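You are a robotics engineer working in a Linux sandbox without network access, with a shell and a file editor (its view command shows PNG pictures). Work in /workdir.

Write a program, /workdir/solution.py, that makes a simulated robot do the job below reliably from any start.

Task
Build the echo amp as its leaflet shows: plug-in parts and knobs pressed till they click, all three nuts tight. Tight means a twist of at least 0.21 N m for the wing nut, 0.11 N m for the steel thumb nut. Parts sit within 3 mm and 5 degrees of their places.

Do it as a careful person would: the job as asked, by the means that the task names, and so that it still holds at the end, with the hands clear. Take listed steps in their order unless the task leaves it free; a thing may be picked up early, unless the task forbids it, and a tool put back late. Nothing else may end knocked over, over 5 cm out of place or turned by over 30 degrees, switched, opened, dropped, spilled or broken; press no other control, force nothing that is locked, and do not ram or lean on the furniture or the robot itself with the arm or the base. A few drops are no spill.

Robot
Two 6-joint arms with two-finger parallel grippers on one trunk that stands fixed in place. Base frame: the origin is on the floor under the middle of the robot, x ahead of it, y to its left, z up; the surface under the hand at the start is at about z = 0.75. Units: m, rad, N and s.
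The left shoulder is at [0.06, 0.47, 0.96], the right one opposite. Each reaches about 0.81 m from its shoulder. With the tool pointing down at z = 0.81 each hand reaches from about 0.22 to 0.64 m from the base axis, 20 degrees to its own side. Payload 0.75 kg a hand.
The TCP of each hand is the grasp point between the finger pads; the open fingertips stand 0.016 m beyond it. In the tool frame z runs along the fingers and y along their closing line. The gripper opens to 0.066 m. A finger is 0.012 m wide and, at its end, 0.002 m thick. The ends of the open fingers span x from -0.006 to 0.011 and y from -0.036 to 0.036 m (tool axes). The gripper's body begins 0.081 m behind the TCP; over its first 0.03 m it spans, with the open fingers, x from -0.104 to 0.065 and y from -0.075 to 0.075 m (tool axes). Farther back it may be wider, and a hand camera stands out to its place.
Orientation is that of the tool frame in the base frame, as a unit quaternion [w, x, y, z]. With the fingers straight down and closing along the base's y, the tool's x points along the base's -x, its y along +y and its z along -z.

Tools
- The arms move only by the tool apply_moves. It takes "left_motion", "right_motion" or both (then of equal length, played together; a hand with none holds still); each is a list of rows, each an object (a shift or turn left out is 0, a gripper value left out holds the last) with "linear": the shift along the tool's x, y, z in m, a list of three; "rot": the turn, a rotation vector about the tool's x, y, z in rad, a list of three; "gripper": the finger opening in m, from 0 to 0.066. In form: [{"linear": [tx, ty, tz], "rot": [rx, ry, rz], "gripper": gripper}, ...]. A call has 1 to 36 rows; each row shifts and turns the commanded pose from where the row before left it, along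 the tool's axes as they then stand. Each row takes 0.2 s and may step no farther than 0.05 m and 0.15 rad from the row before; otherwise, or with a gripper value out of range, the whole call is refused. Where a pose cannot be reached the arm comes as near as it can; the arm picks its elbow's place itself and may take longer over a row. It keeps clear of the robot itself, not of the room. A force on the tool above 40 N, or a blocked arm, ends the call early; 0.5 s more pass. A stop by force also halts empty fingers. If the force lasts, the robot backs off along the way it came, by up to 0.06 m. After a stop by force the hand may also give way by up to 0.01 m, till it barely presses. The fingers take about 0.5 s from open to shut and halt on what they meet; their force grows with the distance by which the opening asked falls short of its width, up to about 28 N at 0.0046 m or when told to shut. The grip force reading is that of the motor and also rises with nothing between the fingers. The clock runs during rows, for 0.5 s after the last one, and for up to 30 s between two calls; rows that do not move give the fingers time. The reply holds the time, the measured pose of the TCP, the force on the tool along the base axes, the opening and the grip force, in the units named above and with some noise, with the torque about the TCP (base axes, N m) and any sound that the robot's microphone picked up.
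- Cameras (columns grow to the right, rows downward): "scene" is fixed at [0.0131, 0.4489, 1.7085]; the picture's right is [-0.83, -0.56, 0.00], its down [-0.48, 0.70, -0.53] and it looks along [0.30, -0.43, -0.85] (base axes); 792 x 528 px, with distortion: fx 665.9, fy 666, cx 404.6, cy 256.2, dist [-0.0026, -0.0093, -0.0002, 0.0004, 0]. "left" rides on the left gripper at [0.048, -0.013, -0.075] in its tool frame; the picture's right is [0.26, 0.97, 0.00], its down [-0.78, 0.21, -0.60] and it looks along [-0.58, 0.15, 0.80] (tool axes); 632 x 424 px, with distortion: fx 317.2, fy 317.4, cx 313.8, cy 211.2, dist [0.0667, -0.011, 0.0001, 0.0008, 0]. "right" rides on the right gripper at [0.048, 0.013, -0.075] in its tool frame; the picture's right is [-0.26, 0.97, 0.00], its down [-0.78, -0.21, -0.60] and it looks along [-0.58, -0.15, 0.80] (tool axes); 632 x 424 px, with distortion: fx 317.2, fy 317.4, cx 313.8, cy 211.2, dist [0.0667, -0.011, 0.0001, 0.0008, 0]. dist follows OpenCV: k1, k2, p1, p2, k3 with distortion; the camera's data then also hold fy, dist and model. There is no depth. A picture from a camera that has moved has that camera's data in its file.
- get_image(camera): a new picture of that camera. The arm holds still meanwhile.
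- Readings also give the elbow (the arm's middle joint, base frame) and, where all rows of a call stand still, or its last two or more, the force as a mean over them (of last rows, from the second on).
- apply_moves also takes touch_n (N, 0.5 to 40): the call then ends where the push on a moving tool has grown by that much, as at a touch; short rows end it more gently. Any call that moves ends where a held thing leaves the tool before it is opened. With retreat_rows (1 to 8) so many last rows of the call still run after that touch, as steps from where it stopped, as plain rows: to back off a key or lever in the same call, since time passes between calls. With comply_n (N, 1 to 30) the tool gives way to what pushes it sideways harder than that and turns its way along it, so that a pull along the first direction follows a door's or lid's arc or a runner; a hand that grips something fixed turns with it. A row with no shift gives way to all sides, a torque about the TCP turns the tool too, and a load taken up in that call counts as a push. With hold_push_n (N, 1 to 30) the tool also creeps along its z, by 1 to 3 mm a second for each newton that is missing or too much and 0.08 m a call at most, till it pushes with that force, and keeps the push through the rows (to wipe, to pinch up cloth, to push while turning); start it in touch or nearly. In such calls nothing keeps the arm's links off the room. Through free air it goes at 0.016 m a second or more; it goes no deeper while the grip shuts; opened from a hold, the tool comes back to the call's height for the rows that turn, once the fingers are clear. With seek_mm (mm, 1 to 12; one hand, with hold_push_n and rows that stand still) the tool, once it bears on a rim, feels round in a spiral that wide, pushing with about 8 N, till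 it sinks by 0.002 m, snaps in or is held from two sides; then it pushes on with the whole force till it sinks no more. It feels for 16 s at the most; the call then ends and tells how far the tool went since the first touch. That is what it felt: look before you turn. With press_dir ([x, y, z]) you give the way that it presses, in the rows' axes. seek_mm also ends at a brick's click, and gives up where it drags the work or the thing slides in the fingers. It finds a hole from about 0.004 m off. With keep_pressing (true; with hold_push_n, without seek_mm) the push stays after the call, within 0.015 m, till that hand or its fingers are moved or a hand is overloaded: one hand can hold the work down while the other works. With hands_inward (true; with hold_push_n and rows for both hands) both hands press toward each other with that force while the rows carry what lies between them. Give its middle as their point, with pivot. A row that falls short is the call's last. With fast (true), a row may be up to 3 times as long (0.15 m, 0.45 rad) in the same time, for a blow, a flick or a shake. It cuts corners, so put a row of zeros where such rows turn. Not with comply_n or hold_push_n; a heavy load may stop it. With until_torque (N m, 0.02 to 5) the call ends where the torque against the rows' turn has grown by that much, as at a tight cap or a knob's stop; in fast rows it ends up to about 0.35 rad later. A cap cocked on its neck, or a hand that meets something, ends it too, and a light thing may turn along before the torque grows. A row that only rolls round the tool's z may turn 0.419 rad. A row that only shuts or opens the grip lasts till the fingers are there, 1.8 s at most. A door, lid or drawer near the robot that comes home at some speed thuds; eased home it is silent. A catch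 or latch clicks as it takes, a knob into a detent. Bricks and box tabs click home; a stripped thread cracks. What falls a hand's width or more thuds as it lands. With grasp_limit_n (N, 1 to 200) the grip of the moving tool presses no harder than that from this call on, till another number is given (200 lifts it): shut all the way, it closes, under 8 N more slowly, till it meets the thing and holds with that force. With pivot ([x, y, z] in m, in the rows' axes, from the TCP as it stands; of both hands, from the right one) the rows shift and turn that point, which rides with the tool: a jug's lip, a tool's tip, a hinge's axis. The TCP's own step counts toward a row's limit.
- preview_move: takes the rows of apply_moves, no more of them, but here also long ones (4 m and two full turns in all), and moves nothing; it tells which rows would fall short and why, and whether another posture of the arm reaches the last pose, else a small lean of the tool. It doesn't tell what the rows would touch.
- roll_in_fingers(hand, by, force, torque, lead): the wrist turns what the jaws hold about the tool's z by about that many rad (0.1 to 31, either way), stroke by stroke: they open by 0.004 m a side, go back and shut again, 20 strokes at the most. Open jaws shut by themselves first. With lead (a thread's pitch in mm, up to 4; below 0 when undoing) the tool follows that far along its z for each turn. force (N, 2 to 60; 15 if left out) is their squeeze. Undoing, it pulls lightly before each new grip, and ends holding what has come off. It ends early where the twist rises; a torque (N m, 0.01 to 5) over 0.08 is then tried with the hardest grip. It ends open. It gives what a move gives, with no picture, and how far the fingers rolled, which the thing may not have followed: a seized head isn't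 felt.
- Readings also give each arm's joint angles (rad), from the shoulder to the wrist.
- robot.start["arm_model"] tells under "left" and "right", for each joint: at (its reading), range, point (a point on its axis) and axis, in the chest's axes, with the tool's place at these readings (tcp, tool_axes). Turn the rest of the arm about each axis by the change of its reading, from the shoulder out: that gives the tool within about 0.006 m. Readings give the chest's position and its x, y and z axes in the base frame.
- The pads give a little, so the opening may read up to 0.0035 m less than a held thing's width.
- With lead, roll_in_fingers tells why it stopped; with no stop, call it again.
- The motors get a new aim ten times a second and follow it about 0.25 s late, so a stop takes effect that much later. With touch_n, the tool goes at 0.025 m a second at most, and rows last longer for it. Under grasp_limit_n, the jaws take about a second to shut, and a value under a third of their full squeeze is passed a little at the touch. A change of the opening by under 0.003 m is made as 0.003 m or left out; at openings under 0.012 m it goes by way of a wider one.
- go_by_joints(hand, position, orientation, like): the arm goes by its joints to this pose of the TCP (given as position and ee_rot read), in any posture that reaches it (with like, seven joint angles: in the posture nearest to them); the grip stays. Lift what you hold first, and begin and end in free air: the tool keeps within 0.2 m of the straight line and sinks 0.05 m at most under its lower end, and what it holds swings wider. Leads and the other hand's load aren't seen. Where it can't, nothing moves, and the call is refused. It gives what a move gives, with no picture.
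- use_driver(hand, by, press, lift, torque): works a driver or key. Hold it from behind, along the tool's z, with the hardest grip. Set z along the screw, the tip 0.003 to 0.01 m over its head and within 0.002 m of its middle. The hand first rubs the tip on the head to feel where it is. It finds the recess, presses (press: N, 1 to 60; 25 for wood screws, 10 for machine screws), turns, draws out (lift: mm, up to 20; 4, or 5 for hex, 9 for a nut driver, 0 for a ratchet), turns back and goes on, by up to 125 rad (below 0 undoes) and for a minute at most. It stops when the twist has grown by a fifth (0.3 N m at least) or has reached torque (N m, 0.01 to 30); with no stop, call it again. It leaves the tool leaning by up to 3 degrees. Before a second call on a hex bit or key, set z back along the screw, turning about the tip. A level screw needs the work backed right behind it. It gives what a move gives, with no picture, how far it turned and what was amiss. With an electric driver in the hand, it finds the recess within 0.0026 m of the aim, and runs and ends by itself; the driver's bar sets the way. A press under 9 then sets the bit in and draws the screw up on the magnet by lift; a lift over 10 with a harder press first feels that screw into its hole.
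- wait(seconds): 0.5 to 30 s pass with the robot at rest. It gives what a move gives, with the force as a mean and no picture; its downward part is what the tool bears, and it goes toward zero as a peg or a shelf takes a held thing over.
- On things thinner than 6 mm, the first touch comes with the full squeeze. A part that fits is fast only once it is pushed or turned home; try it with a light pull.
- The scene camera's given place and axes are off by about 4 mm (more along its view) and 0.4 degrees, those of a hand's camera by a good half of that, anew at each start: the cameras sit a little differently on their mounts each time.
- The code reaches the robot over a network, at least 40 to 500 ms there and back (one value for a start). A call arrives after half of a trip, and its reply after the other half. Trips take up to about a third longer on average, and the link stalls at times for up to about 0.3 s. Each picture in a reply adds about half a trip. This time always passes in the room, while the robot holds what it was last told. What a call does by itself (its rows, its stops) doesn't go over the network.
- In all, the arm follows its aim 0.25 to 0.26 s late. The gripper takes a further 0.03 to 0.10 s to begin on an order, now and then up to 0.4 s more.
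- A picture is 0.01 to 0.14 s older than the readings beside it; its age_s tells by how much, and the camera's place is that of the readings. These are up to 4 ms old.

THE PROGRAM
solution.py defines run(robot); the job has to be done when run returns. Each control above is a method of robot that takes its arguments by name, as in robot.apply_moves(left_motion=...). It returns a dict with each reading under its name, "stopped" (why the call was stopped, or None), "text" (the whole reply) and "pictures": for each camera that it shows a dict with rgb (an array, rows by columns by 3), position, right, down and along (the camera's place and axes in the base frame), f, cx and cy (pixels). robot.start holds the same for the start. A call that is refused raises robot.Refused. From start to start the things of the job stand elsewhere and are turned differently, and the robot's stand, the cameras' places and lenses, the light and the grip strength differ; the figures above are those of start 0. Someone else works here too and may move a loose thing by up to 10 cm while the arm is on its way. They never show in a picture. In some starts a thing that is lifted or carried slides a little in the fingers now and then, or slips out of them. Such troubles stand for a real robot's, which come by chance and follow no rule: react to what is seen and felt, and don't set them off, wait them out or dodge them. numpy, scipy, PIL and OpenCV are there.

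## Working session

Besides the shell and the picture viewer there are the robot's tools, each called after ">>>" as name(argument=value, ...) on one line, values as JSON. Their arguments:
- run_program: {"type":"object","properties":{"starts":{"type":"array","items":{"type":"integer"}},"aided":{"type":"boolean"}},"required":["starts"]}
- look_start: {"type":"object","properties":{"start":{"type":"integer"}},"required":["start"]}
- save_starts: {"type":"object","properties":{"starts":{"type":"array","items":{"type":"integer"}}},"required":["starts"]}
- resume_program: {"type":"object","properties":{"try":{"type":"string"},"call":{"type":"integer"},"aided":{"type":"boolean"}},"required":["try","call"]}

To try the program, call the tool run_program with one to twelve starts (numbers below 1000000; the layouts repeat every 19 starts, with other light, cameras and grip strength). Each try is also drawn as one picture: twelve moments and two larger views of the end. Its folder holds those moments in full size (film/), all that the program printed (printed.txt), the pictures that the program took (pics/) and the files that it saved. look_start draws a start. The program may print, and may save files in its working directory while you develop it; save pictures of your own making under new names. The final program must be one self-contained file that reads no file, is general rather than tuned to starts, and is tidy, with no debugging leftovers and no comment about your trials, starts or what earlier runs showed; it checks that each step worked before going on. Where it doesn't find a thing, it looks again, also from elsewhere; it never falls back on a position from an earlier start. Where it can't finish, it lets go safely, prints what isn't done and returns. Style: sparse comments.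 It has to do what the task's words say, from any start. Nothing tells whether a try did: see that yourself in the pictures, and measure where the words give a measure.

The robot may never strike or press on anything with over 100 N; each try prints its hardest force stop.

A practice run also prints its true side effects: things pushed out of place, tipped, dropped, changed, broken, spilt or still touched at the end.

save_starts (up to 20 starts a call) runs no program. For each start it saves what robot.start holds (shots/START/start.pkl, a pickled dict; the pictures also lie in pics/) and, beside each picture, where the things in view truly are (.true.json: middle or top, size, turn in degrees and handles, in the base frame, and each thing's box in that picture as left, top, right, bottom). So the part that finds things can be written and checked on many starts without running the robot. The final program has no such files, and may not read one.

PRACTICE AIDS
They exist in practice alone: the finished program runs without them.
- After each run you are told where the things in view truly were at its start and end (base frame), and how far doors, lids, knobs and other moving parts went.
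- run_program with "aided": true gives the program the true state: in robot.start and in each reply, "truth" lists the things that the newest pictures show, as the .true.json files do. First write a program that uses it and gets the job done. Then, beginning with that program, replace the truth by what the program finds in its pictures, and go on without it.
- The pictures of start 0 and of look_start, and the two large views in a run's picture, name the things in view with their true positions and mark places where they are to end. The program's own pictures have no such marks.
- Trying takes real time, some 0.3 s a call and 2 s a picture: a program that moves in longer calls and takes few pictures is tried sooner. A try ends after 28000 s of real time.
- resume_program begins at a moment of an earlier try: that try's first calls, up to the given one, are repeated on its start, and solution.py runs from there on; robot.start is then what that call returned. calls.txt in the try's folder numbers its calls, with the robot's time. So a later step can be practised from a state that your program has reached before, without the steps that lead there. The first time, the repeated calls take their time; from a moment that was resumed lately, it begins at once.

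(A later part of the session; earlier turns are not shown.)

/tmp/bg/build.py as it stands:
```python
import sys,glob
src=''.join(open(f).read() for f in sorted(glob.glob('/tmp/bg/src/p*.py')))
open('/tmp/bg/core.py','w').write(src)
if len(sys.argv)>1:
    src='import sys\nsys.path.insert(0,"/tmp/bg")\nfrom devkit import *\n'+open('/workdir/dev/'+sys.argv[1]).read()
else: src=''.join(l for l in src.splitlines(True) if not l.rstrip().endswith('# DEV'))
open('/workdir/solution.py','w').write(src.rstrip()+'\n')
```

```bash
cd /workdir/dev; cat src/p1_geom.py src/p3_vision.py
```

```text
"""Builds the echo amp. Lengths are in mm, angles in rad, poses are 4 x 4 matrices."""
import itertools
from collections import namedtuple
from contextlib import suppress
from operator import itemgetter

import cv2
import numpy as np
from scipy.linalg import block_diag
from scipy.optimize import minimize
from scipy.spatial import ConvexHull
from scipy.spatial.transform import Rotation

DEG = np.pi / 180
X, Y, Z = 0, 1, 2
UP = np.array([0.0, 0.0, 1.0])
TABLE_Z, TABLE_EDGE = 750.0, 265.0
HANDS = ("left", "right")
first = itemgetter(0)


class Failed(Exception):
    """A step did not work out."""


class Stopped(Failed):
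    """The robot ended a move early."""


class Overloaded(Stopped):
    """The robot ended a move at its force limit."""


# ---------------------------------------------------------------- geometry

def norm(v):
    return np.sqrt((np.asarray(v, float) ** 2).sum(-1))


def unit(v):
    v = np.asarray(v, float)
    return v / np.maximum(norm(v), 1e-12)[..., None]


def wrap(angle, period=2 * np.pi):
    return (angle + period / 2) % period - period / 2


def turn(vector):
    return cv2.Rodrigues(np.asarray(vector, float))[0]


def turn_vector(R):
    return Rotation.from_matrix(R).as_rotvec()


def about(axis, angle):
    angle = np.asarray(angle, float)
    i, j = (axis + 1) % 3, (axis + 2) % 3
    R = np.zeros(angle.shape + (3, 3))
    R[..., axis, axis] = 1
    R[..., i, i] = R[..., j, j] = np.cos(angle)
    R[..., j, i], R[..., i, j] = np.sin(angle), -np.sin(angle)
    return R


def skew(v):
    return np.array([[0, -v[2], v[1]], [v[2], 0, -v[0]], [-v[1], v[0], 0]])


def pose(p=(0, 0, 0), R=np.eye(3)):
    T = np.zeros(np.broadcast_shapes(np.shape(p)[:-1], np.shape(R)[:-2]) + (4, 4))
    T[..., :3, :3], T[..., :3, 3], T[..., 3, 3] = R, p, 1
    return T


def spin(angle):
    return pose(R=about(Z, angle))


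def inverse(T):
    return pose(-T[:3, :3].T @ T[:3, 3], T[:3, :3].T)


def apply(T, points):
    return np.asarray(points, float) @ T[:3, :3].T + T[:3, 3]


def placed(poses, points):
    """The points as each of the poses puts them."""
    return points @ np.swapaxes(poses[:, :3, :3], 1, 2) + poses[:, None, :3, 3]


def shifted(T, shift):
    return pose(T[..., :3, 3] + shift, T[..., :3, :3])


def raised(T, height):
    return shifted(T, height * UP)


def nudged(T, twist):
    """T shifted by twist[:3] and turned about its own origin by twist[3:], both in outer axes."""
    return pose(T[:3, 3] + twist[:3], turn(twist[3:]) @ T[:3, :3])


def twist_between(A, B):
    return np.r_[B[:3, 3] - A[:3, 3], turn_vector(B[:3, :3] @ A[:3, :3].T)]


def lever(origin, point):
    """Maps a twist about origin to the same twist about point."""
    A = np.eye(6)
    A[:3, 3:] = -skew(np.asarray(point) - origin)
    return A


def spread(shift, angle):
    """Covariance of a twist from deviations in mm and degrees."""
    return np.diag(np.r_[np.ones(3) * shift, np.ones(3) * angle * DEG] ** 2)


def yaw_of(T):
    return np.arctan2(T[1, 0], T[0, 0])


def tilt_of(T):
    return np.arccos(np.clip(T[..., 2, 2], -1, 1))


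class Shape:
    """A body made of convex solids, with sample points on its edges."""

    PLANES = 8

    def __init__(self, step):
        self.step = step
        self.solids, self.hulls, self.edges, self.drums = [], [], [], []

    def count(self, length):
        return max(1, int(round(length / self.step)))

    def line(self, a, b):
        a, b = np.array(a, float), np.array(b, float)
        n = self.count(norm(b - a))
        share = (np.arange(n)[:, None] + 0.7) / (n + 0.4)
        self.edges.append(np.c_[a + share * (b - a), np.tile(unit(b - a), (n, 1))])

    def circle(self, x, y, z, r):
        a = np.linspace(0, 2 * np.pi, max(10, self.count(2 * np.pi * r)), endpoint=False)
        c, s = np.cos(a), np.sin(a)
        self.edges.append(np.c_[x + r * c, y + r * s, z + 0 * a, -s, c, 0 * a])

    def add(self, planes, corners, colour, drum=(0, 0, 1e4, 0)):
        planes = np.array(planes, float)
        planes = planes[np.arange(self.PLANES) % len(planes)]
        corners = np.array(corners, float)
        self.solids.append((planes, drum, colour, corners.min(0), corners.max(0)))
        self.hulls.append(corners)

    def box(self, x, y, width, depth, z0, z1, colour, edges=True):
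        low, high = (x - width / 2, y - depth / 2, z0), (x + width / 2, y + depth / 2, z1)
        planes = np.r_[np.c_[np.eye(3), high], -np.c_[np.eye(3), low]]
        corners = np.array(list(itertools.product(*zip(low, high))))
        self.add(planes, corners, colour)
        for i, bit in itertools.product(range(8), (1, 2, 4)):
            if edges and not i & bit and (z1 - z0 > 0.5 or i & 1):
                self.line(corners[i], corners[i | bit])

    def drum(self, x, y, r, z0, z1, colour, bore=0, rims=(0, 1), sides=True):
        corners = [(x + r * np.cos(a), y + r * np.sin(a), z) for a in np.arange(12) * np.pi / 6 for z in (z0, z1)]
        self.add([(0, 0, 1, z1), (0, 0, -1, -z0)], corners, colour, (x, y, r, bore))
        for end in rims:
            self.circle(x, y, (z0, z1)[end], r)
        if bore:
            self.circle(x, y, z1, bore)
        if sides:
            n = self.count(z1 - z0)
            self.drums += [(x, y, z0 + (k + 0.7) / (n + 0.4) * (z1 - z0), r) for k in range(n)]

    def spot(self, x, y, r, z, colour):
        self.drum(x, y, r, z, z + 0.02, colour, rims=(1,), sides=False)

    def frame(self, x, y, width, depth, wall, z0, z1, colour):
        for s in (-1, 1):
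            self.box(x + s * (width - wall) / 2, y, wall, depth, z0, z1, colour, False)
            self.box(x, y + s * (depth - wall) / 2, width, wall, z0, z1, colour, False)
        for inset, z in itertools.product((0, wall), (z0, z1)):
            ring = [(x + i * (width / 2 - inset), y + j * (depth / 2 - inset), z)
                    for i, j in ((-1, -1), (1, -1), (1, 1), (-1, 1))]
            for k in range(4):
                self.line(ring[k - 1], ring[k])
                if z == z0 and not inset:
                    self.line(ring[k], (*ring[k][:2], z1))

    def wedge(self, corners, colour):
        planes = np.unique(ConvexHull(corners).equations.round(6), axis=0)
        self.add(planes * (1, 1, 1, -1), corners, colour)

    def done(self):
        planes, drums, colours, low, high = (np.array(a, float) for a in zip(*self.solids))
        self.planes, self.tubes, self.colours = planes, drums, colours
        self.centres, self.radii = (low + high) / 2, norm(high - low) / 2
        largest = ((high - low) * np.roll(high - low, 1, 1)).sum(1).argmax()
        self.colour, self.heart, self.deck = colours[largest], self.centres[largest], high[largest, Z]
        self.low, self.high = low.min(0), high.max(0)
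        self.middle, self.radius = (self.low + self.high) / 2, norm(self.high - self.low) / 2
        self.edges = np.vstack(self.edges) if self.edges else np.zeros((0, 6))
        self.points = self.edges[::len(self.edges) // 150 + 1, :3]
        self.drums = np.array(self.drums, float).reshape(-1, 4)
        return self

    def footprint(self, margin=0.0, count=2):
        """A grid over the rectangle that the upright body stands in."""
        xs, ys = (np.linspace(self.low[k] - margin, self.high[k] + margin, count) for k in (X, Y))
        return np.array([(x, y, 0) for x in xs for y in ys])

    def outline(self, eye):
        """Edge points and their tangents, with the drums' silhouettes as seen from eye."""
        rows = [self.edges]
        to_eye = eye[:2] - self.drums[:, :2]
        bearing = np.arctan2(to_eye[:, 1], to_eye[:, 0])
        half = np.arccos(np.minimum(self.drums[:, 3] / np.maximum(norm(to_eye), 1e-6), 1))
        for a in (bearing - half, bearing + half):
            points = self.drums[:, :3] + self.drums[:, 3:] * np.c_[np.cos(a), np.sin(a), 0 * a]
            rows.append(np.c_[points, np.tile(UP, (len(a), 1))])
        rows = np.vstack(rows)
        return rows[:, :3], rows[:, 3:]

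    def cast(self, eye, rays):
        """First hits of unit rays: which rays, how far, on which solid, with which normal."""
        offset = self.centres - eye
        along = rays @ offset.T
        i, j = np.nonzero((offset ** 2).sum(1) - along ** 2 < self.radii ** 2)
        d, planes, rows = rays[i], self.planes[j], np.arange(len(i))
        rate = np.einsum("pkc,pc->pk", planes[..., :3], d) + 1e-12
        t = (self.planes[..., 3] - self.planes[..., :3] @ eye)[j] / rate
        entries = np.where(rate < 0, t, -np.inf)
        face = entries.argmax(1)
        enter, leave = entries[rows, face], np.where(rate > 0, t, np.inf).min(1)
        normal = planes[rows, face, :3]
        start, flat = eye[:2] - self.tubes[j, :2], d[:, :2]
        a, b = (flat ** 2).sum(1) + 1e-12, (start * flat).sum(1)
        base = b * b - a * (start ** 2).sum(1)
        outer, inner = (np.sqrt(np.maximum(base + a * self.tubes[j, k] ** 2, 0)) for k in (2, 3))
        on_side = (-b - outer) / a > enter
        enter, leave = np.maximum(enter, (-b - outer) / a), np.minimum(leave, (-b + outer) / a)
        in_bore = np.abs(enter * a + b) < inner
        enter = np.where(in_bore, (-b + inner) / a, enter)
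        radial = unit(np.c_[start + enter[:, None] * flat, 0 * a])
        normal = np.where(in_bore[:, None], -radial, np.where(on_side[:, None], radial, normal))
        hit = np.nonzero((enter < leave) & (enter > 0))[0]
        hit = hit[np.lexsort((enter[hit], i[hit]))]
        hit = hit[np.diff(i[hit], prepend=-1) > 0]
        return i[hit], enter[hit], j[hit], normal[hit]


# ---------------------------------------------------------------- seeing

# Stresses differences of hue over those of brightness, which shadows make too.
HUES = np.float32(np.eye(3) - 0.67 * np.outer(unit(BENCH[:3]), unit(BENCH[:3])))


def shade(rgb):
    """Two hues and the brightness of colours, as logarithms against the table's."""
    logs = np.log((np.asarray(rgb, np.float32)[..., :3] + 14) / (np.float32(BENCH[:3]) + 14))
    return logs @ np.float32([[1, 0, 1 / 3], [-1, -1, 1 / 3], [0, 1, 1 / 3]])


def strangeness(shades):
    """From 0 for bare table, lit or in shadow, to 1 for anything else."""
    light = np.maximum(shades[..., 2] - 0.15, 0) / 0.08 + np.maximum(-0.55 - shades[..., 2], 0) / 0.2
    return 1 - np.exp(-(((shades[..., 0] / 0.04) ** 2 + (shades[..., 1] / 0.06) ** 2) ** 2 + light ** 2))


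def likeness(shades, colour):
    """How well shades of a picture pass for a colour."""
    colour = np.asarray(colour, np.float32)
    own, mirrors = shade(colour), colour[..., 3] > 0
    hue = np.where(mirrors, 0.16, 0.13 + 0.3 * np.hypot(own[..., 0], own[..., 1]))
    off = shades - own
    light = np.where(mirrors, np.where(off[..., 2] > 0, 0.2, 1.1), 0.65)
    return np.exp(-(off[..., 0] ** 2 + off[..., 1] ** 2) / hue ** 2 - (off[..., 2] / light) ** 2)


def usual_gain(colours):
    """The gains that give the commonest light hue among these colours the table's colour."""
    colours = colours[shade(colours)[:, 2] > -0.6]
    hues = shade(colours)[:, :2]
    counts = cv2.GaussianBlur(np.histogram2d(*hues.T, 80, [(-0.4, 0.4)] * 2)[0], (0, 0), 1.5)
    commonest = 0.01 * np.array(np.unravel_index(counts.argmax(), counts.shape)) - 0.395
    return np.float32(BENCH[:3] / np.median(colours[norm(hues - commonest) < 0.04], axis=0))


def pixel_grid(columns, rows):
    return np.stack(np.meshgrid(columns, rows), -1).astype(np.float32)


class Lens:
    def __init__(self, picture):
        self.focal = np.array([picture["f"], picture.get("fy", picture["f"])], float)
        self.centre = np.array([picture["cx"], picture["cy"]], float)
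        self.dist = np.array(picture.get("dist", np.zeros(5)), float)
        self.size = np.array(picture["rgb"].shape[1::-1])

    def bend(self, n):
        k1, k2, p1, p2, k3 = self.dist
        x, y = n[..., 0], n[..., 1]
        r2 = np.minimum(x * x + y * y, 3.0)
        gain = 1 + r2 * (k1 + r2 * (k2 + r2 * k3))
        return np.stack([x * gain + 2 * p1 * x * y + p2 * (r2 + 2 * x * x),
                         y * gain + 2 * p2 * x * y + p1 * (r2 + 2 * y * y)], -1)

    def project(self, points):
        return self.bend(points[..., :2] / np.maximum(points[..., 2:], 1.0)) * self.focal + self.centre

    def rays(self, pixels):
        target = (np.asarray(pixels, float) - self.centre) / self.focal
        n = target
        for _ in range(4):
            n = n + target - self.bend(n)
        return unit(np.concatenate([n, np.ones_like(n[..., :1])], -1))

    def inside(self, pixels, margin=2):
        return ((pixels > margin) & (pixels < self.size - 1 - margin)).all(-1)


def sample(image, pixels):
    pixels = np.asarray(pixels, np.float32)
    return cv2.remap(image, pixels[..., 0], pixels[..., 1], cv2.INTER_LINEAR, borderMode=cv2.BORDER_CONSTANT)


class Fit:
    """A pose found in a picture, with what the picture alone tells about it."""

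    def __init__(self, T, info=None, pull=None, share=0.0, count=0):
        self.T, self.share, self.count = T, share, count
        self.info = np.zeros((6, 6)) if info is None else info
        self.pull = np.zeros(6) if pull is None else pull


class View:
    """A picture, the pose of its camera and the bodies (shape, pose) of the hand that took it."""

    def __init__(self, picture, camera, own, gain):
        self.lens, self.camera, self.own = Lens(picture), camera, list(own)
        self.rgb = np.ascontiguousarray(picture["rgb"], np.uint8)
        self.gain = self.balance(gain)
        if "slopes" not in picture:
            picture["slopes"] = [cv2.Scharr(self.rgb, cv2.CV_16S, dx, 1 - dx) for dx in (1, 0)]
        self.slopes = picture["slopes"]

    def table_colours(self):
        """Samples from where the table is, though things may cover it."""
        x, y, _ = self.on_level(pixel_grid(*(np.arange(4, size, 8) for size in self.lens.size)), TABLE_Z).T
        return self.rgb[4::8, 4::8][((x > TABLE_EDGE) & (x < 560) & (y > -540) & (y < 430)).T]

    def balance(self, gain):
        """The gains near the camera's usual ones that give the table its known colour."""
        colours = self.table_colours()
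        for tolerance in (0.045, 0.03):
            shades = shade(colours * gain)
            bare = (norm(shades[:, :2]) < tolerance) & (shades[:, 2] > -0.6)
            if bare.sum() > 200:
                gain = gain * np.float32(BENCH[:3] / np.median(colours[bare] * gain, axis=0))
        return gain

    def shades(self, pixels):
        return shade(sample(self.rgb, pixels) * self.gain)

    def project(self, points):
        return self.lens.project(apply(inverse(self.camera), points))

    def rays(self, pixels):
        return self.lens.rays(pixels) @ self.camera[:3, :3].T

    def on_level(self, pixels, z):
        rays, eye = self.rays(pixels), self.camera[:3, 3]
        return eye + rays * (z - eye[2]) / np.minimum(rays[..., 2:], -1e-3)

    def shows(self, point, radius=0.0):
        local = apply(inverse(self.camera), point)
        return local[Z] > 20 and self.lens.inside(self.lens.project(local), -radius * self.lens.focal[0] / local[Z])

    def hand_bodies(self):
        return [(shape, self.camera @ T) for shape, T in self.own]

    def cover(self, bodies):
        """Marks the pixels that these bodies or the hand cover."""
        mask = np.zeros(self.lens.size[::-1], np.uint8)
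        for shape, T in list(bodies) + self.hand_bodies():
            for hull in shape.hulls if self.shows(apply(T, shape.middle), 1.7 * shape.radius) else ():
                cv2.fillConvexPoly(mask, cv2.convexHull(self.project(apply(T, hull)).round().astype(np.int32)), 1)
        return mask

    def render(self, rays, bodies):
        """Along each ray: the distance, the index of the body (-1 for the table) and its colour."""
        eye = self.camera[:3, 3]
        depth, index = np.full(len(rays), 1e5), np.full(len(rays), -1)
        colour = np.tile(np.array(BENCH, float), (len(rays), 1))
        for k, (shape, T) in enumerate(bodies):
            offset = apply(T, shape.middle) - eye
            near = np.nonzero(offset @ offset - (rays @ offset) ** 2 < shape.radius ** 2)[0]
            if len(near):
                i, t, solid, normal = shape.cast(apply(inverse(T), eye), rays[near] @ T[:3, :3])
                front = t < depth[near[i]]
                i = near[i[front]]
                depth[i], index[i], colour[i] = t[front], k, shape.colours[solid[front]]
                colour[i, :3] *= np.where(colour[i, 3] < 0, 0.9, 0.76 + 0.24 * normal[front] @ T[2, :3])[:, None]
        return depth, index, colour

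    def normals(self, points, tangents):
        pixels = self.project(points)
        step = self.project(points + 0.1 * tangents) - pixels
        return pixels, unit(step[:, ::-1] * (1, -1)), 10 * norm(step)

    def edges(self, shape, T, others, most=700):
        """The shape's visible edge points with the step in colour that is expected across them."""
        eye = self.camera[:3, 3]
        local, tangents = shape.outline(apply(inverse(T), eye))
        points = apply(T, local)
        pixels, normals, scale = self.normals(points, tangents @ T[:3, :3].T)
        lot = np.arange(len(points)) * 0.6180339887 % 1
        ahead = (points - eye) @ self.camera[:3, 2] > 20
        keep = np.nonzero(ahead & self.lens.inside(pixels) & (lot < scale * shape.step / 2.5))[0]
        bodies = [(shape, T)] + list(others) + self.hand_bodies()
        depth = self.render(unit(points[keep] - eye), bodies)[0]
        keep = keep[depth > norm(points[keep] - eye) - 0.6]
        keep = keep[np.argsort(lot[keep])[:most]]
        sides = pixels[keep] + normals[keep] * np.array([1.0, -1.0])[:, None, None]
        depth, index, colour = self.render(self.rays(sides.reshape(-1, 2)), bodies)
        depth, index, colour = depth.reshape(2, -1), index.reshape(2, -1), colour.reshape(2, -1, 4)
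        step = colour[0, :, :3] - colour[1, :, :3]
        floor = (index < 0).any(0) & (self.on_level(pixels[keep], TABLE_Z)[:, X] < TABLE_EDGE)
        vague = floor | (colour[..., 3].max(0) > 0) | ((index > len(others)).any(0) & (norm(step) < 110))
        hidden = ((index > 0) & (depth < norm(points[keep] - eye) - 2)).any(0)
        good = (norm(step) > 8) & ~hidden
        sure = np.where(vague | (norm(step) < 45), 0, norm(step) / (norm(step @ HUES) ** 2 + 1))[:, None] * (step @ HUES)
        self.kept = keep[good]  # DEV
        return local[keep[good]], tangents[keep[good]], sure[good]

    def response(self, pixels, normals, sure):
        """Strength of the expected edge at pixels (edges by places by 2)."""
        slope = sum(sample(s, pixels) * n[:, None, None] for s, n in zip(self.slopes, normals.T.astype(np.float32)))
        slope *= self.gain / 32
        hues = slope @ HUES
        size, hue_size = (np.sqrt(np.einsum("npc,npc->np", s, s)) for s in (slope, hues))
        signed = np.einsum("npc,nc->np", hues, sure.astype(np.float32))
        return np.where(sure.any(1)[:, None], np.maximum(1.4 * signed - 0.4 * hue_size * norm(sure)[:, None], 0), size)

    def best_shift(self, pixels, normals, sure, reach):
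        """The shift in the picture, within reach pixels, under which the edges match best."""
        pick = np.arange(0, len(pixels), max(1, len(pixels) // 110))
        pixels, normals, sure = pixels[pick], normals[pick], sure[pick]
        steps = np.arange(-reach, reach + 0.1, 1.5 if reach < 25 else 2.0)
        shifts = np.stack(np.meshgrid(steps, steps), -1).reshape(-1, 2)
        shifts = shifts[norm(shifts) <= reach]
        spots = pixels[:, None] + shifts
        strength = self.response(spots, normals, sure)
        across = self.response(spots, normals[:, ::-1] * (1, -1), 0 * sure)
        strength = np.maximum(strength - 0.6 * across, 0)
        score = (strength / (strength + 8)).mean(0) * (1 - 0.1 * (norm(shifts) / reach) ** 2)
        return shifts[score.argmax()], score.max()

    def jacobian(self, points, origin):
        """How pixels move under a twist about origin."""
        local = apply(inverse(self.camera), points)
        n = local[:, :2] / local[:, 2:]
        axes = self.camera[:3, :3].T
        scale = self.lens.focal * (1 + 2 * self.lens.dist[0] * (n ** 2).sum(1, keepdims=True)) / local[:, 2:]
        by_shift = (axes[:2] - n[..., None] * axes[2]) * scale[..., None]
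        return np.concatenate([by_shift, np.cross((points - origin)[:, None], by_shift)], 2)

    def track(self, shape, prior, cov, others=(), reach=0, start=None):
        """Fits the shape's edges to the picture; cov is the covariance of a twist away from prior."""
        T = prior if start is None else start
        stiffness = np.linalg.inv(cov + spread(0.01, 0.005))
        fit = Fit(T)
        for radius in ([0] if reach else []) + ([8.0] if reach > 12 and shape.radius > 50 else []) + [4.0, 2.5, 1.6]:
            if radius != 1.6:
                local, tangents, sure = self.edges(shape, T, others, 700 if radius == 2.5 else 300)
            if len(local) < 8:
                return Fit(T)
            points = apply(T, local)
            pixels, normals, _ = self.normals(points, tangents @ T[:3, :3].T)
            J = self.jacobian(points, T[:3, 3])
            away = twist_between(prior, T)
            if not radius:
                shift, _ = self.best_shift(pixels, normals, sure, reach)
                J = J.reshape(-1, 6) / np.sqrt(len(local))
                want = np.tile(shift, len(local)) / np.sqrt(len(local))
                T = nudged(T, np.linalg.solve(J.T @ J + stiffness, J.T @ want - stiffness @ away))
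                continue
            J = np.einsum("nc,ncj->nj", normals, J)
            offsets = np.arange(-radius - 0.5, radius + 0.6, 0.5)
            strength = self.response(pixels[:, None] + offsets[:, None] * normals[:, None], normals, sure)
            left, mid, right = strength[:, :-2], strength[:, 1:-1], strength[:, 2:]
            peaks = np.where((mid >= left) & (mid > right), mid / (mid + 8), 0)
            places = offsets[1:-1] + 0.25 * (right - left) / np.maximum(2 * mid - left - right, 1e-3)
            twist, rows = np.zeros(6), np.arange(len(local))
            for width in np.linspace(radius, 0.35 * radius, 5):
                miss = places - (J @ twist)[:, None]
                merit = peaks ** 2 / (1 + (miss / width) ** 2) ** 2
                best = merit.argmax(1)
                weight, found = 2 * merit[rows, best], np.where(peaks[rows, best] > 0, places[rows, best], 0)
                info, pull = J.T @ (J * weight[:, None]), J.T @ (weight * found)
                twist = np.linalg.solve(info + stiffness, pull - stiffness @ away)
            T = nudged(T, twist)
            matched = (np.abs(found - J @ twist) < 1.0) & (peaks[rows, best] > 0.3)
            share = np.average(matched, weights=np.where(sure.any(1), 1, 0.4))
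            fit = Fit(T, info, pull - info @ twist, share, int(matched.sum()))
            fit.debug = (self.kept, pixels + normals * found[:, None], normals, weight, matched)  # DEV
        return fit
```

```bash
cd /workdir/dev; cat src/p4_filter.py; sed -n 1,56p src/p6_room.py; cat src/p7_find.py; cat build.py
```

```text
# ---------------------------------------------------------------- knowing where things are

class Filter:
    """One Kalman filter over the errors of the arms and the poses of all things."""

    def __init__(self):
        self.cov, self.frames = np.zeros((0, 0)), []

    def add(self, frame, cov):
        start = len(self.cov)
        self.cov = block_diag(self.cov, cov)
        self.frames.append(frame)
        return slice(start, len(self.cov))

    def doubt(self, H):
        return H @ self.cov @ H.T

    def update(self, H, info, pull):
        """Takes in a measurement of H @ state, given as information matrix and vector."""
        cross = self.cov @ H.T
        gain = cross @ np.linalg.inv(np.eye(len(H)) + info @ H @ cross)
        self.cov = self.cov - gain @ info @ cross.T
        self.cov = (self.cov + self.cov.T) / 2
        step = gain @ pull
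        for frame in self.frames:
            frame.correct(step[frame.slot])

    def remap(self, slot, rows, noise):
        """The state in slot becomes rows @ state, plus noise."""
        F = np.eye(len(self.cov))
        F[slot] = rows
        self.cov = F @ self.cov @ F.T
        self.cov[slot, slot] += noise


class Frame:
    """A pose that rides on a parent frame, or stands in the room."""

    def __init__(self, kalman, parent, local, cov):
        self.kalman, self.parent, self.local = kalman, parent, local
        self.slot = kalman.add(self, cov)

    @property
    def T(self):
        return self.parent.T @ self.local if self.parent else self.local

    @property
    def place(self):
        return self.T[:3, 3]

    def axes(self):
        return np.kron(np.eye(2), self.parent.T[:3, :3] if self.parent else np.eye(3))

    def jacobian(self):
        J = np.zeros((6, len(self.kalman.cov)))
        if self.parent:
            J = lever(self.parent.place, self.place) @ self.parent.jacobian()
        J[:, self.slot] += self.axes()
        return J

    def against(self, other, point=None):
        """How the state moves this frame as seen from the other: a twist about point, in room axes."""
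        point = self.place if point is None else point
        J = lever(self.place, point) @ self.jacobian()
        return J - lever(other.place, point) @ other.jacobian() if other else J

    def correct(self, step):
        self.local = nudged(self.local, step)

    def attach(self, parent):
        rows, T = self.against(parent), self.T
        self.parent, self.local = parent, inverse(parent.T) @ T if parent else T
        self.kalman.remap(self.slot, self.axes().T @ rows, 0)

    def reset(self, parent, local, cov):
        self.parent, self.local = parent, local
        self.kalman.remap(self.slot, 0, cov)

    def loosen(self, cov):
        """Adds doubt, given in room axes."""
        self.kalman.cov[self.slot, self.slot] += self.axes().T @ cov @ self.axes()


# ---------------------------------------------------------------- room to move

def skin(near, far, pace):
    """Points on the sides of a frustum between two rectangles (z, x from, x to, y from, y to)."""
    points = []
    for z, x0, x1, y0, y1 in np.linspace(near, far, int(abs(far[0] - near[0]) / pace) + 2):
        points += [(x, y, z) for x in np.linspace(x0, x1, int((x1 - x0) / pace) + 2) for y in (y0, y1)]
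        points += [(x, y, z) for y in np.linspace(y0, y1, int((y1 - y0) / pace) + 2)[1:-1] for x in (x0, x1)]
    return np.array(points)


def block(x0, x1, y0, y1, z0, z1, pace=11):
    axes = [np.linspace(a, b, int((b - a) / pace) + 2) for a, b in ((x0, x1), (y0, y1))]
    return np.r_[[(x, y, z1) for x in axes[0] for y in axes[1]], skin((z0, x0, x1, y0, y1), (z1, x0, x1, y0, y1), 22)]


TIP_POINTS = skin((16, -3, 9, 0, 2.3), (-15, -13, 16, 0, 15.5), 3.5)
SHANK_POINTS = np.r_[skin(FINGER[1], FINGER[2], 7), skin(FINGER[2], FINGER[3], 12)]
BODY_POINTS = np.r_[block(-20, 32, -75, 75, -110, -78), block(40, 66, -27, 27, -95, -68),
                    block(-104, -60, -22, 22, -135, -88), block(-40, 40, -40, 40, -230, -110, 40)]
BODY_CORNERS = BODY_POINTS[ConvexHull(BODY_POINTS).vertices]
TRUNK_X = 150
TIGHT, EASY, WIDE = (1, 3, 7), (4, 8, 14), (14, 14, 22)


class Room:
    """A height map of the table and what stands on it, also grown sideways by some margins."""

    CORNER, SIZE = np.array([100, -900]), (850, 1700)

    def __init__(self, ground, bodies):
        self.maps = {0: ground.copy()}
        self.maps[0][:TRUNK_X - self.CORNER[X]] = 1100
        for shape, T in bodies:
            for hull in shape.hulls:
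                self.stamp(self.maps[0], apply(T, hull))
        grown = self.maps[0]
        for margin in range(1, max(WIDE) + 1):
            grown = cv2.dilate(grown, cv2.getStructuringElement(cv2.MORPH_CROSS if margin % 2 == 0 else cv2.MORPH_RECT, (3, 3)))
            if margin in TIGHT + EASY + WIDE:
                self.maps[margin] = grown
        self.radii = cv2.distanceTransform((self.maps[0] == TABLE_Z).astype(np.uint8), cv2.DIST_L2, 3)

    @classmethod
    def stamp(cls, heights, points):
        cells = np.clip((points[:, :2] - cls.CORNER).round().astype(np.int32), 0, np.array(cls.SIZE) - 1)
        low, high = cells.min(0), cells.max(0) + 1
        mask = np.zeros(high - low, np.uint8)
        cv2.fillConvexPoly(mask, cv2.convexHull(np.ascontiguousarray((cells - low)[:, ::-1])), 1)
        patch = heights[low[0]:high[0], low[1]:high[1]]
        np.maximum(patch, mask * np.float32(points[:, Z].max()), out=patch)

    @classmethod
    def cells(cls, points):
        return tuple(np.clip((points[..., k] - cls.CORNER[k] + 0.5).astype(np.int32), 0, cls.SIZE[k] - 1) for k in (X, Y))

# ---------------------------------------------------------------- finding things

PACE = 2.0
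CLUTTER = 12.0
PLAN = np.stack(np.meshgrid(np.arange(240, 800, PACE), np.arange(-800, 700, PACE), indexing="ij"), -1).astype(np.float32)


class Scan:
    """A view that is searched for things not yet known. It leaves out what known bodies cover, but not the backdrop."""

    def __init__(self, view, bodies, backdrop=()):
        self.view, self.bodies, self.level = view, list(backdrop), 0.0
        self.open = 1 - cv2.dilate(view.cover([]), np.ones((9, 9))).astype(np.float32)
        self.leave_out(bodies)

    def leave_out(self, bodies):
        self.bodies += bodies
        self.open *= 1 - cv2.dilate(self.view.cover(bodies), np.ones((5, 5)))

    def strangeness(self, shades):
        return strangeness(shades)

    def resemblance(self, shades, shape):
        """How much shades look like a body, and how much they speak against its edge being near."""
        strange, like = self.strangeness(shades), likeness(shades, shape.colour)
        return strange * like, strange * (0.35 + 0.65 * like if shape.colour[3] > 0 else like)

    def resting(self, kind, T):
        return raised(kind.resting(raised(T, -self.level)), self.level)

    def plan(self, height):
        """The picture laid over the table's plan at this height: which cells it shows, and their shades."""
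        camera, lens = np.float32(self.view.camera), self.view.lens
        drop, way = camera[Z, 3] - np.float32(TABLE_Z + height), PLAN - camera[:2, 3]
        local = way @ camera[:2, :3] - drop * camera[Z, :3]
        steep = way[..., X] ** 2 + way[..., Y] ** 2 < (1.5 * drop) ** 2
        seen = steep & (np.maximum(np.abs(local[..., X]), 1.5 * np.abs(local[..., Y])) < 1.1 * local[..., Z])
        pixels = np.full(PLAN.shape, -9, np.float32)
        pixels[seen] = lens.project(local[seen])
        shown = sample(self.open, pixels) > 0.99
        return shown, shade(sample(self.view.rgb, pixels)[shown] * self.view.gain)

    def window(self, shape, T, widen):
        """A coarse grid of pixels round a body, with their shades and whether they are open."""
        middle = apply(inverse(self.view.camera), apply(T, shape.middle))
        pace = max(1.0, shape.radius * self.view.lens.focal[0] / middle[Z] / 18)
        half = int(widen * shape.radius * self.view.lens.focal[0] / middle[Z] / pace) + 4
        pixels = pixel_grid(*(u + pace * np.arange(-half, half + 1) for u in self.view.lens.project(middle)))
        return pixels, self.view.shades(pixels), sample(self.open, pixels)

    def stencil(self, shape, T, rays):
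        """The body's colours in a window, its silhouette and a band round that."""
        _, index, colours = self.view.render(rays.reshape(-1, 3), [(shape, T)])
        inside = np.float32(index >= 0).reshape(rays.shape[:2])
        band = cv2.dilate(inside, np.ones((7, 7))) - cv2.dilate(inside, np.ones((3, 3)))
        return colours.reshape(*inside.shape, 4), inside, band

    def slide(self, shape, poses):
        """Shifts each pose along the table to where its silhouette fits best. Returns merits and poses."""
        pixels, shades, shown = self.window(shape, poses[0], 1.9)
        edge = len(pixels) // 5
        rays = self.view.rays(pixels[edge:-edge, edge:-edge])
        own, clutter = (np.float32(values * shown) for values in self.resemblance(shades, shape))
        found = []
        for T in poses:
            colours, inside, band = self.stencil(shape, T, rays)
            weight = np.float32(inside * (0.25 + likeness(shade(colours), shape.colour)))
            merits = [cv2.matchTemplate(a, b, cv2.TM_CCORR) for a, b in
                      ((own, weight), (shown, weight), (clutter, band), (shown, band))]
            merits = merits[0] / (0.7 * merits[1] + 0.3 * weight.sum() + 1) - merits[2] / (merits[3] + 0.2 * band.sum() + 1)
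            middle, best = apply(T, shape.middle), np.unravel_index(merits.argmax(), merits.shape)
            pixel = self.view.project(middle) + pixels[best] - pixels[edge, edge]
            found.append((merits.max(), shifted(T, self.view.on_level(pixel, middle[Z]) - middle)))
        return found

    def judge(self, shape, T):
        """How well the body explains its pixels, and how much of it is in sight."""
        pixels, shades, shown = self.window(shape, T, 1.05)
        colours, inside, band = self.stencil(shape, T, self.view.rays(pixels))
        strange = self.strangeness(shades)
        agreement = np.where(colours[..., 3] > 0, 0.3 + 0.7 * strange, strange) * likeness(shades, colours)
        clutter = self.resemblance(shades, shape)[1]
        merit = np.average(agreement, weights=inside * shown + 1e-6) - np.average(clutter, weights=band * shown + 1e-6)
        return merit, (inside * shown).sum() / (inside.sum() + 1)

    def sharpness(self, shape, T):
        """How good a look this view gives of the body."""
        middle = apply(T, shape.middle)
        if not self.view.shows(middle):
            return 0.0
        pixels, _, shown = self.window(shape, T, 1.05)
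        inside = self.stencil(shape, T, self.view.rays(pixels))[1]
        in_sight, size = (inside * shown).sum() / (inside.sum() + 1), np.sqrt(inside.sum()) * norm(pixels[0, 1] - pixels[0, 0])
        return in_sight ** 3 * size * unit(self.view.camera[:3, 3] - middle)[Z]


class DeckScan(Scan):
    """A view in which the flat top of a known thing is searched instead of the table."""

    def __init__(self, view, bodies, deck):
        super().__init__(view, [], bodies)
        self.colour, self.level = deck.shape.colour, deck.place[Z] + deck.shape.deck - TABLE_Z
        rays = view.rays(pixel_grid(*(np.arange(1.5, size, 4) for size in view.lens.size)))
        heights = view.camera[Z, 3] + rays[..., Z] * view.render(rays.reshape(-1, 3), bodies)[0].reshape(rays.shape[:2])
        self.open *= cv2.resize(np.float32(np.abs(heights - TABLE_Z - self.level) < 1.5), self.open.shape[::-1])

    def strangeness(self, shades):
        return 1 - likeness(shades, self.colour)


def seeds(scans, shape, height, allowed, count):
    """Points of the table where a patch of the body's colour and size shows."""
    sums = np.zeros((3, *PLAN.shape[:2]), np.float32)
    for scan in scans:
        shown, shades = scan.plan(height)
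        sums[:, shown] += (*scan.resemblance(shades, shape), np.ones(len(shades)))
    size = 0.3 * np.sqrt(np.sort(shape.high - shape.low)[1:].prod()) / PACE
    own, clutter = (cv2.GaussianBlur(sums[k], (0, 0), sigma) / (cv2.GaussianBlur(sums[2], (0, 0), sigma) + 0.2)
                    for k, sigma in ((0, size), (1, 2.2 * size)))
    merit = allowed * own * (1 - clutter) ** 3
    peaks = np.argwhere((merit == cv2.dilate(merit, np.ones((7, 7)))) & (merit > 0.005))
    return [np.r_[PLAN[i, j], TABLE_Z] for i, j in sorted(peaks, key=lambda peak: -merit[tuple(peak)])[:count]]


def best_scans(scans, shape, T, count):
    sharpness = np.array([scan.sharpness(shape, T) for scan in scans])
    return [k for k in np.argsort(-sharpness)[:count] if sharpness[k] > 0.15 * sharpness.max()]


def swivelled(T, shape, angle=np.pi):
    middle = apply(T, shape.middle)
    return shifted(spin(angle) @ shifted(T, -middle), middle)


def examine(scans, shape, T, cov):
    """Fits a guess to these views. Returns its merit and its pose."""
    for scan in scans:
        fit = scan.view.track(shape, T, cov, scan.bodies, 14 if shape.radius > 50 else 6)
        if fit.share > 0.45:
            T, cov = fit.T, np.linalg.inv(np.linalg.inv(cov) + 0.1 * fit.share ** 8 * fit.info)
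    rows = []
    for scan in scans:
        fit = scan.view.track(shape, T, spread(1.5, 0.7), scan.bodies)
        rows.append((*scan.judge(shape, fit.T), fit.share))
    colours, in_sight, edges = np.transpose(rows)
    return (colours + edges) @ in_sight ** 2 / (in_sight @ in_sight + 0.15), T


def leads(scans, shape, lies, allowed, count):
    """For each likely spot its best views, and for the first two of these the poses that suit them."""
    for point in seeds(scans, shape, apply(lies[-1], shape.heart)[Z], allowed, count):
        poses = shifted(lies, point)
        near = [scans[k] for k in best_scans(scans, shape, poses[0], 4)]
        guesses = [sorted(scan.slide(shape, poses), key=first, reverse=True)[:3] for scan in near[:2]]
        if guesses and max(guess[0][0] for guess in guesses) > 0:
            yield near, np.array([[T for _, T in guess] for guess in guesses])


def find(scans, kind, lies, allowed, count, cov):
    """The best candidates for a kind of part that lies in one of these ways, as merit and pose."""
    shape, found = kind.shape, []

    def best_of(near, poses):
        return max((examine(near, shape, T, cov) for T in poses), key=first)

    tried = [(best_of(near, poses[:, 0])[0], near, poses.reshape(-1, 4, 4))
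             for near, poses in leads(scans, shape, lies, allowed, count if shape.radius > 50 else 4 * count + 4)]
    for _, near, poses in sorted(tried, key=first, reverse=True)[:count]:
        best = best_of(near, poses)
        for _ in range(3 if best[0] > 0.5 else 0):
            rest = near[0].resting(kind, best[1])
            near = [scans[k] for k in best_scans(scans, shape, rest, 4)] or near
            before, best = best[0], best_of(near, [rest, swivelled(rest, shape)] if len(kind.turns) == 1 else [rest])
            if best[0] < before + 0.04:
                break
        found.append(best)
    return sorted(found, key=first, reverse=True)


def find_askew(scans, kind, rest, allowed, cov):
    """Candidates for a part that lies on top of other things, tipped away from this rest."""
    shape, guesses, found = kind.shape, [], []

    def overlap(near, T):
        sunk = max(TABLE_Z - 3 - apply(T, shape.points)[:, Z].min(), 0)
        return np.mean([scan.judge(shape, T)[0] for scan in near]) - sunk / 50

    def tipped(T, steps):
        middle = apply(T, shape.middle)
        return nudged(pose(middle), steps * (8, 8, 8, 0.25, 0.25, 0.25)) @ shifted(T, -middle)

    for height in (7, 27):
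        for near, poses in leads(scans, shape, raised(kind.poses([rest]), height), allowed, 2):
            guesses.append(max(((overlap(near, T), near, T) for T in poses.reshape(-1, 4, 4)), key=first))
    for _, near, guess in sorted(guesses, key=first, reverse=True)[:2]:
        steps = minimize(lambda steps: -overlap(near, tipped(guess, steps)), np.zeros(6), method="Nelder-Mead",
                         options={"initial_simplex": np.eye(7, 6) - 0.15, "maxfev": 250}).x
        T = examine(near, shape, tipped(guess, steps), cov)[1]
        found += [examine(near, shape, T @ spin(angle), cov) for angle in (0, np.pi)]
    return found


def morph(cells, operation, size):
    disc = cv2.getStructuringElement(cv2.MORPH_ELLIPSE, (int(size / PACE) | 1,) * 2)
    return cv2.morphologyEx(cells.astype(np.uint8), operation, disc) > 0


def patch_areas(cells):
    """For each marked cell, the area of the patch that it belongs to."""
    _, labels, stats, _ = cv2.connectedComponentsWithStats(cells.astype(np.uint8))
    return cells * stats[labels, cv2.CC_STAT_AREA] * PACE ** 2


def tally(scans):
    """For each cell of the plan, how often it shows, and how often as bare table."""
    counts = np.zeros((2, *PLAN.shape[:2]))
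    for scan in scans:
        cells, shades = scan.plan(2)
        counts[:, cells] += np.ones(len(shades)), 1 - strangeness(shades)
    return counts


def relief(shown, bare, bodies):
    """Heights over the plan of what is no part of the kit: low clutter, the leaning leaflet and the wall."""
    areas = patch_areas(morph(bare > 0.5 * shown, cv2.MORPH_OPEN, 26))
    clear = np.argwhere(areas > 0.15 * areas.max())
    table, known = np.zeros((2, *PLAN.shape[:2]), np.uint8)
    cv2.fillConvexPoly(table, cv2.convexHull(clear[:, ::-1].astype(np.int32)), 1)
    for shape, T in bodies:
        corners = (apply(T, np.vstack(shape.hulls))[:, :2] - PLAN[0, 0]) / PACE
        cv2.fillConvexPoly(known, cv2.convexHull(corners[:, ::-1].round().astype(np.int32)), 1)
    odd = patch_areas((bare < 0.3 * shown) & (table > 0) & ~morph(known, cv2.MORPH_DILATE, 8)) > 50
    tall = odd & morph(morph(odd, cv2.MORPH_OPEN, 66), cv2.MORPH_DILATE, 30)
    behind = np.maximum.accumulate(tall & (PLAN[..., X] > 400), axis=0).cumsum(0) * PACE
    heights = np.where(table > 0, TABLE_Z + CLUTTER * odd, TABLE_Z - 1)
    heights = np.maximum(heights, (behind > 0) * (TABLE_Z + np.minimum(CLUTTER + behind / 0.215, 320)))
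    heights[0], heights[int(np.percentile(clear[:, 0], 99)):] = TABLE_Z - 1, 1500
    return heights.astype(np.float32)


import sys,glob
src=''.join(open(f).read() for f in sorted(glob.glob('/workdir/dev/src/p*.py')))
open('/workdir/dev/core.py','w').write(src)
if len(sys.argv)>1:
    src='import sys\nsys.path.insert(0,"/workdir/dev")\nfrom devkit import *\n'+open('/workdir/dev/'+sys.argv[1]).read()
else: src=''.join(l for l in src.splitlines(True) if not l.rstrip().endswith('# DEV'))
open('/workdir/solution.py','w').write(src.rstrip()+'\n')
```

```bash
cd /workdir/dev; cat > t56.py <<'E'
import glob,re,collections
rows=[];ok=collections.defaultdict(list)
for d in sorted(glob.glob('/workdir/runs/06[3-9]_*')+glob.glob('/workdir/runs/075_*')):
    try: L=open(d+'/log.txt').read().split('\n')
    except: continue
    step=''
    for i,l in enumerate(L):
        if l.startswith('====='): step=' '.join(l.split()[2:])
        m=re.match(r'   left (\w+) \[\s*(\S+)\s+(\S+?)\s*\]',l)
        if m and step not in('ring transformer','clamp disc','tone board','main board','hood'):
            nxt=[]
            for x in L[i+1:i+8]:
                if x.startswith(('=====','PLAN','SAVED','FAIL')): break
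                nxt.append(x)
            pr=[x for x in nxt if 'press' in x]
            if not pr and not any('|' in x for x in nxt): ok[step].append(float(m[3]))
            else: rows.append((step,'SNAP' if any('snap' in x for x in pr) else 'none',float(m[3]),float(m[2]),m[1],d[14:],[x[:75] for x in L[i-4:i] if 'seat' in x],pr[-1:] ))
import numpy as np
for k,v in ok.items(): print(k,len(v),np.round(np.percentile(v,[0,5,50,95,100]),2))
for r in sorted(rows): print(*r)
E
python3 t56.py | cut -c1-200
```

```text
fuse 61 [-0.01  0.    0.    0.03  0.04]
relay 56 [-0.14 -0.02  0.01  0.19  0.27]
capacitor 133 [0.   0.   0.01 0.02 0.04]
heat sink 64 [-0.02 -0.02 -0.01  0.01  0.02]
blue module 63 [-0.01  0.    0.01  0.02  0.04]
red module 62 [-0.01  0.    0.02  0.05  0.06]
knob 243 [-0.04 -0.02  0.01  0.03  0.06]
blue module none 0.0 0.0 False 064_start208 ['   seat [ 1.47 -2.61]'] []
blue module none 0.0 0.0 False 064_start208 ['   seat [ 1.89 -2.62]'] []
blue module none 0.01 0.26 True 064_start208 ['   seat [ 0.54 -0.96]'] ['   press 10 [ 1.9 -1.7  4.3] -15.2 ']
capacitor none 0.02 0.25 True 069_start273 ['   seat [ 0.79 -4.46]'] ['   press 18 [14.6 20.7 28.8] -0.1 ']
fuse SNAP 0.02 0.19 True 065_start218 ['   seat [ 1.33 -1.74]'] ['   press 10 [ 5.3  9.4 20.5] -1.0 heard: snap']
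fuse SNAP 0.02 0.24 True 075_start294 ['   seat [ 1.2 -0.6]'] ['   press 10 [ 6.6  9.5 20. ] -0.9 heard: snap']
fuse SNAP 0.02 0.49 True 066_start237 ['   seat [0.99 0.44]'] ['   press 10 [ 5.5  7.  18.9] -1.4 heard: snap']
fuse SNAP 0.02 0.52 True 065_start227 ['   seat [ 1.11 -2.3 ]'] ['   press 10 [ 5.  -8.9 19. ] -1.4 heard: snap']
fuse SNAP 0.02 0.82 True 075_start299 ['   seat [ 1.2  -0.93]'] ['   press 10 [ 4.6 -5.8 20.4] -1.3 heard: snap']
fuse SNAP 0.04 0.58 True 066_start225 ['   seat [ 0.98 -0.33]'] ['   press 10 [ 4.2 -7.6 19.5] -1.1 heard: snap']
fuse none 2.25 2.8 True 075_start295 ['   seat [3.67 4.49]'] ['   press 18 [11.5 14.5 30.9] -0.4 ']
heat sink SNAP 0.05 0.52 True 069_start268 ['   seat [2.09 1.38]'] ['   press 10 [ 5.3 -5.9 21.1] -0.7 heard: snap']
heat sink none -0.05 0.79 True 069_start271 ['   seat [ 0.25 -1.1 ]'] ['   press 18 [ 11.8 -16.6  32.6] 0.1 ']
heat sink none -0.04 0.8 True 066_start234 ['   seat [ 0.76 -0.54]'] ['   press 18 [ 5.8  7.5 29.4] -0.0 ']
heat sink none -0.04 0.86 True 069_start272 ['   seat [ 0.77 -0.43]'] ['   press 18 [ 7.  10.5 30. ] 0.0 ']
heat sink none -0.03 0.08 True 075_start282 ['   seat [ 0.69 -1.19]'] ['   press 18 [ 4.3  8.8 26.9] -0.2 ']
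heat sink none -0.03 0.44 True 068_start260 ['   seat [ 0.33 -1.07]'] ['   press 18 [ 6.7 11.1 28.7] -0.3 ']
heat sink none -0.03 0.47 True 067_start244 ['   seat [ 0.35 -1.09]'] ['   press 18 [ 6.7 18.9 32. ] -0.2 ']
heat sink none -0.03 0.56 True 075_start298 ['   seat [ 0.4  -0.86]'] ['   press 18 [ 8.3 11.8 27.4] -0.3 ']
heat sink none -0.03 0.59 True 065_start215 ['   seat [ 1.09 -0.81]'] ['   press 18 [ 8.7 10.6 28.1] 0.1 ']
heat sink none -0.03 0.71 True 075_start292 ['   seat [ 0.7  -1.32]'] ['   press 18 [ 9.1 12.5 30.6] -0.0 ']
heat sink none -0.03 0.75 True 066_start228 ['   seat [ 0.63 -0.98]'] ['   press 18 [12.5 18.1 30.1] -0.3 ']
heat sink none -0.03 0.79 True 065_start226 ['   seat [ 0.92 -1.44]'] ['   press 18 [14.1 21.3 29.7] -0.6 ']
heat sink none -0.02 0.53 True 069_start263 ['   seat [ 0.61 -1.85]'] ['   press 18 [ 7.2 15.6 29. ] -0.2 ']
heat sink none -0.02 0.7 True 067_start247 ['   seat [ 0.71 -0.76]'] ['   press 18 [11.9 16.8 29.2] -0.4 ']
heat sink none -0.02 0.81 True 066_start232 ['   seat [ 0.39 -1.28]'] ['   press 18 [11.7 18.6 27.4] -0.4 ']
heat sink none -0.01 0.14 True 069_start265 ['   seat [ 0.39 -1.62]'] ['   press 18 [  8.  -12.1  29.1] -0.0 ']
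heat sink none -0.01 0.19 True 069_start264 ['   seat [ 0.75 -1.06]'] ['   press 18 [15.1 24.2 27. ] -0.5 ']
heat sink none -0.01 0.25 True 064_start208 ['   seat [1.05 1.47]'] ['   press 18 [ 15.9 -14.7  27.8] -0.5 ']
heat sink none -0.01 0.33 True 065_start211 ['   seat [ 1.58 -1.2 ]'] ['   press 18 [ 6.2 -7.1 31.3] 0.4 ']
heat sink none -0.01 0.33 True 075_start294 ['   seat [ 1.51 -2.32]'] ['   press 18 [ 7.1 -9.1 29.7] -0.2 ']
heat sink none -0.01 0.34 True 067_start240 ['   seat [ 1.18 -1.58]'] ['   press 18 [10.2 14.2 30.6] -0.1 ']
heat sink none -0.01 0.37 True 066_start230 ['   seat [ 0.87 -1.24]'] ['   press 18 [12.2 18.  31.4] -0.1 ']
heat sink none -0.0 0.22 True 066_start229 ['   seat [ 1.2  -1.46]'] ['   press 18 [12.  19.2 30.2] -0.5 ']
heat sink none -0.0 0.32 True 069_start265 ['   seat [ 1.52 -2.72]'] ['   press 18 [ 10.6 -15.4  29.6] -0.2 ']
heat sink none 0.0 0.39 True 065_start212 ['   seat [ 2.29 -1.33]'] ['   press 18 [13.2 18.1 31.9] -0.7 ']
heat sink none -0.0 0.4 True 065_start210 ['   seat [ 1.7  -1.02]'] ['   press 18 [ 11.2 -14.1  33.1] -0.1 ']
heat sink none -0.0 0.55 True 075_start307 ['   seat [ 1.15 -0.46]'] ['   press 18 [ 4.3  6.9 29.4] -0.4 ']
heat sink none 0.01 0.06 True 065_start213 ['   seat [ 0.24 -0.92]'] ['   press 18 [ 8.5 12.2 28.9] -0.3 ']
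heat sink none 0.01 0.15 True 069_start265 ['   seat [ 1.21 -2.04]'] ['   press 18 [ 7.8 -8.9 29.3] -0.3 ']
heat sink none 0.03 0.25 True 075_start295 ['   seat [1.6  2.87]'] ['   press 18 [13.9 19.6 31.1] -0.4 ']
heat sink none 0.03 0.42 True 066_start238 ['   seat [ 1.82 -1.95]'] ['   press 18 [ 7.6 11.1 29.1] -0.4 ']
heat sink none 1.82 2.12 True 065_start227 ['   seat [ 1.11 -0.29]'] ['   press 18 [ 10.5 -12.1  30.4] -0.2 ']
knob SNAP 0.01 0.38 True 066_start234 ['   seat [ 1.04 -1.98]'] ['   press 10 [  6.8 -12.6  19. ] -1.2 heard: snap']
red module SNAP 0.1 0.31 True 067_start246 ['   seat [ 1.15 -2.91]'] ['   press 10 [ 5.4 -6.9 20.4] -1.2 heard: snap']
relay SNAP 0.01 0.76 True 064_start203 ['   seat [ 1.29 -1.49]'] ['   press 10 [ 4.8  8.3 17.2] -1.0 heard: snap']
relay SNAP 0.01 0.86 True 067_start246 ['   seat [ 0.78 -2.41]'] ['   press 10 [ 6.7 -9.8 18.8] -1.2 heard: snap']
relay SNAP 0.02 1.31 True 066_start233 ['   seat [1.19 0.45]'] ['   press 10 [ 7.3  9.9 19. ] -1.3 heard: snap']
relay SNAP 0.03 0.92 True 066_start237 ['   seat [0.26 0.74]'] ['   press 10 [ 8.8 11.4 20.3] -1.4 heard: snap']
relay SNAP 0.05 0.96 True 067_start243 ['   seat [ 0.93 -0.31]'] ['   press 10 [ 6.  12.8 18.4] -1.5 heard: snap']
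relay SNAP 0.07 1.45 True 067_start254 ['   seat [0.72 0.61]'] ['   press 10 [ 5.6  6.6 21.4] -1.0 heard: snap']
relay SNAP 0.15 1.33 True 075_start294 ['   seat [2.87 0.33]'] ['   press 10 [ 4.8  6.1 20.6] -1.1 heard: snap']
relay SNAP 0.17 1.21 True 069_start273 ['   seat [0.95 0.72]'] ['   press 10 [ 4.6  5.9 20.3] -1.0 heard: snap']
relay SNAP 0.37 1.54 True 068_start259 ['   seat [1.38 0.09]'] ['   press 10 [ 9.9 10.7 18.3] -1.3 heard: snap']
relay SNAP 0.52 1.18 True 065_start210 ['   seat [ 1.29 -0.44]'] ['   press 10 [ 9.2 13.3 19.7] -1.2 heard: snap']
relay SNAP 0.57 1.71 True 067_start248 ['   seat [ 0.83 -1.65]'] ['   press 10 [ 7.  12.  19.7] -1.5 heard: snap']
relay none 0.0 0.0 False 068_start249 ['   seat [2.16 0.94]'] ['   press 18 [ 0.7  2.1 30.5] -2.4 ']
relay none 0.18 1.37 True 075_start294 ['   seat [0.53 0.94]'] ['   press 18 [ 1.   0.5 27.7] -0.4 ']
relay none 0.46 2.39 True 065_start218 ['   seat [ 2.08 -1.09]'] ['   press 18 [ 5.1  6.  26.1] -1.4 ']
```

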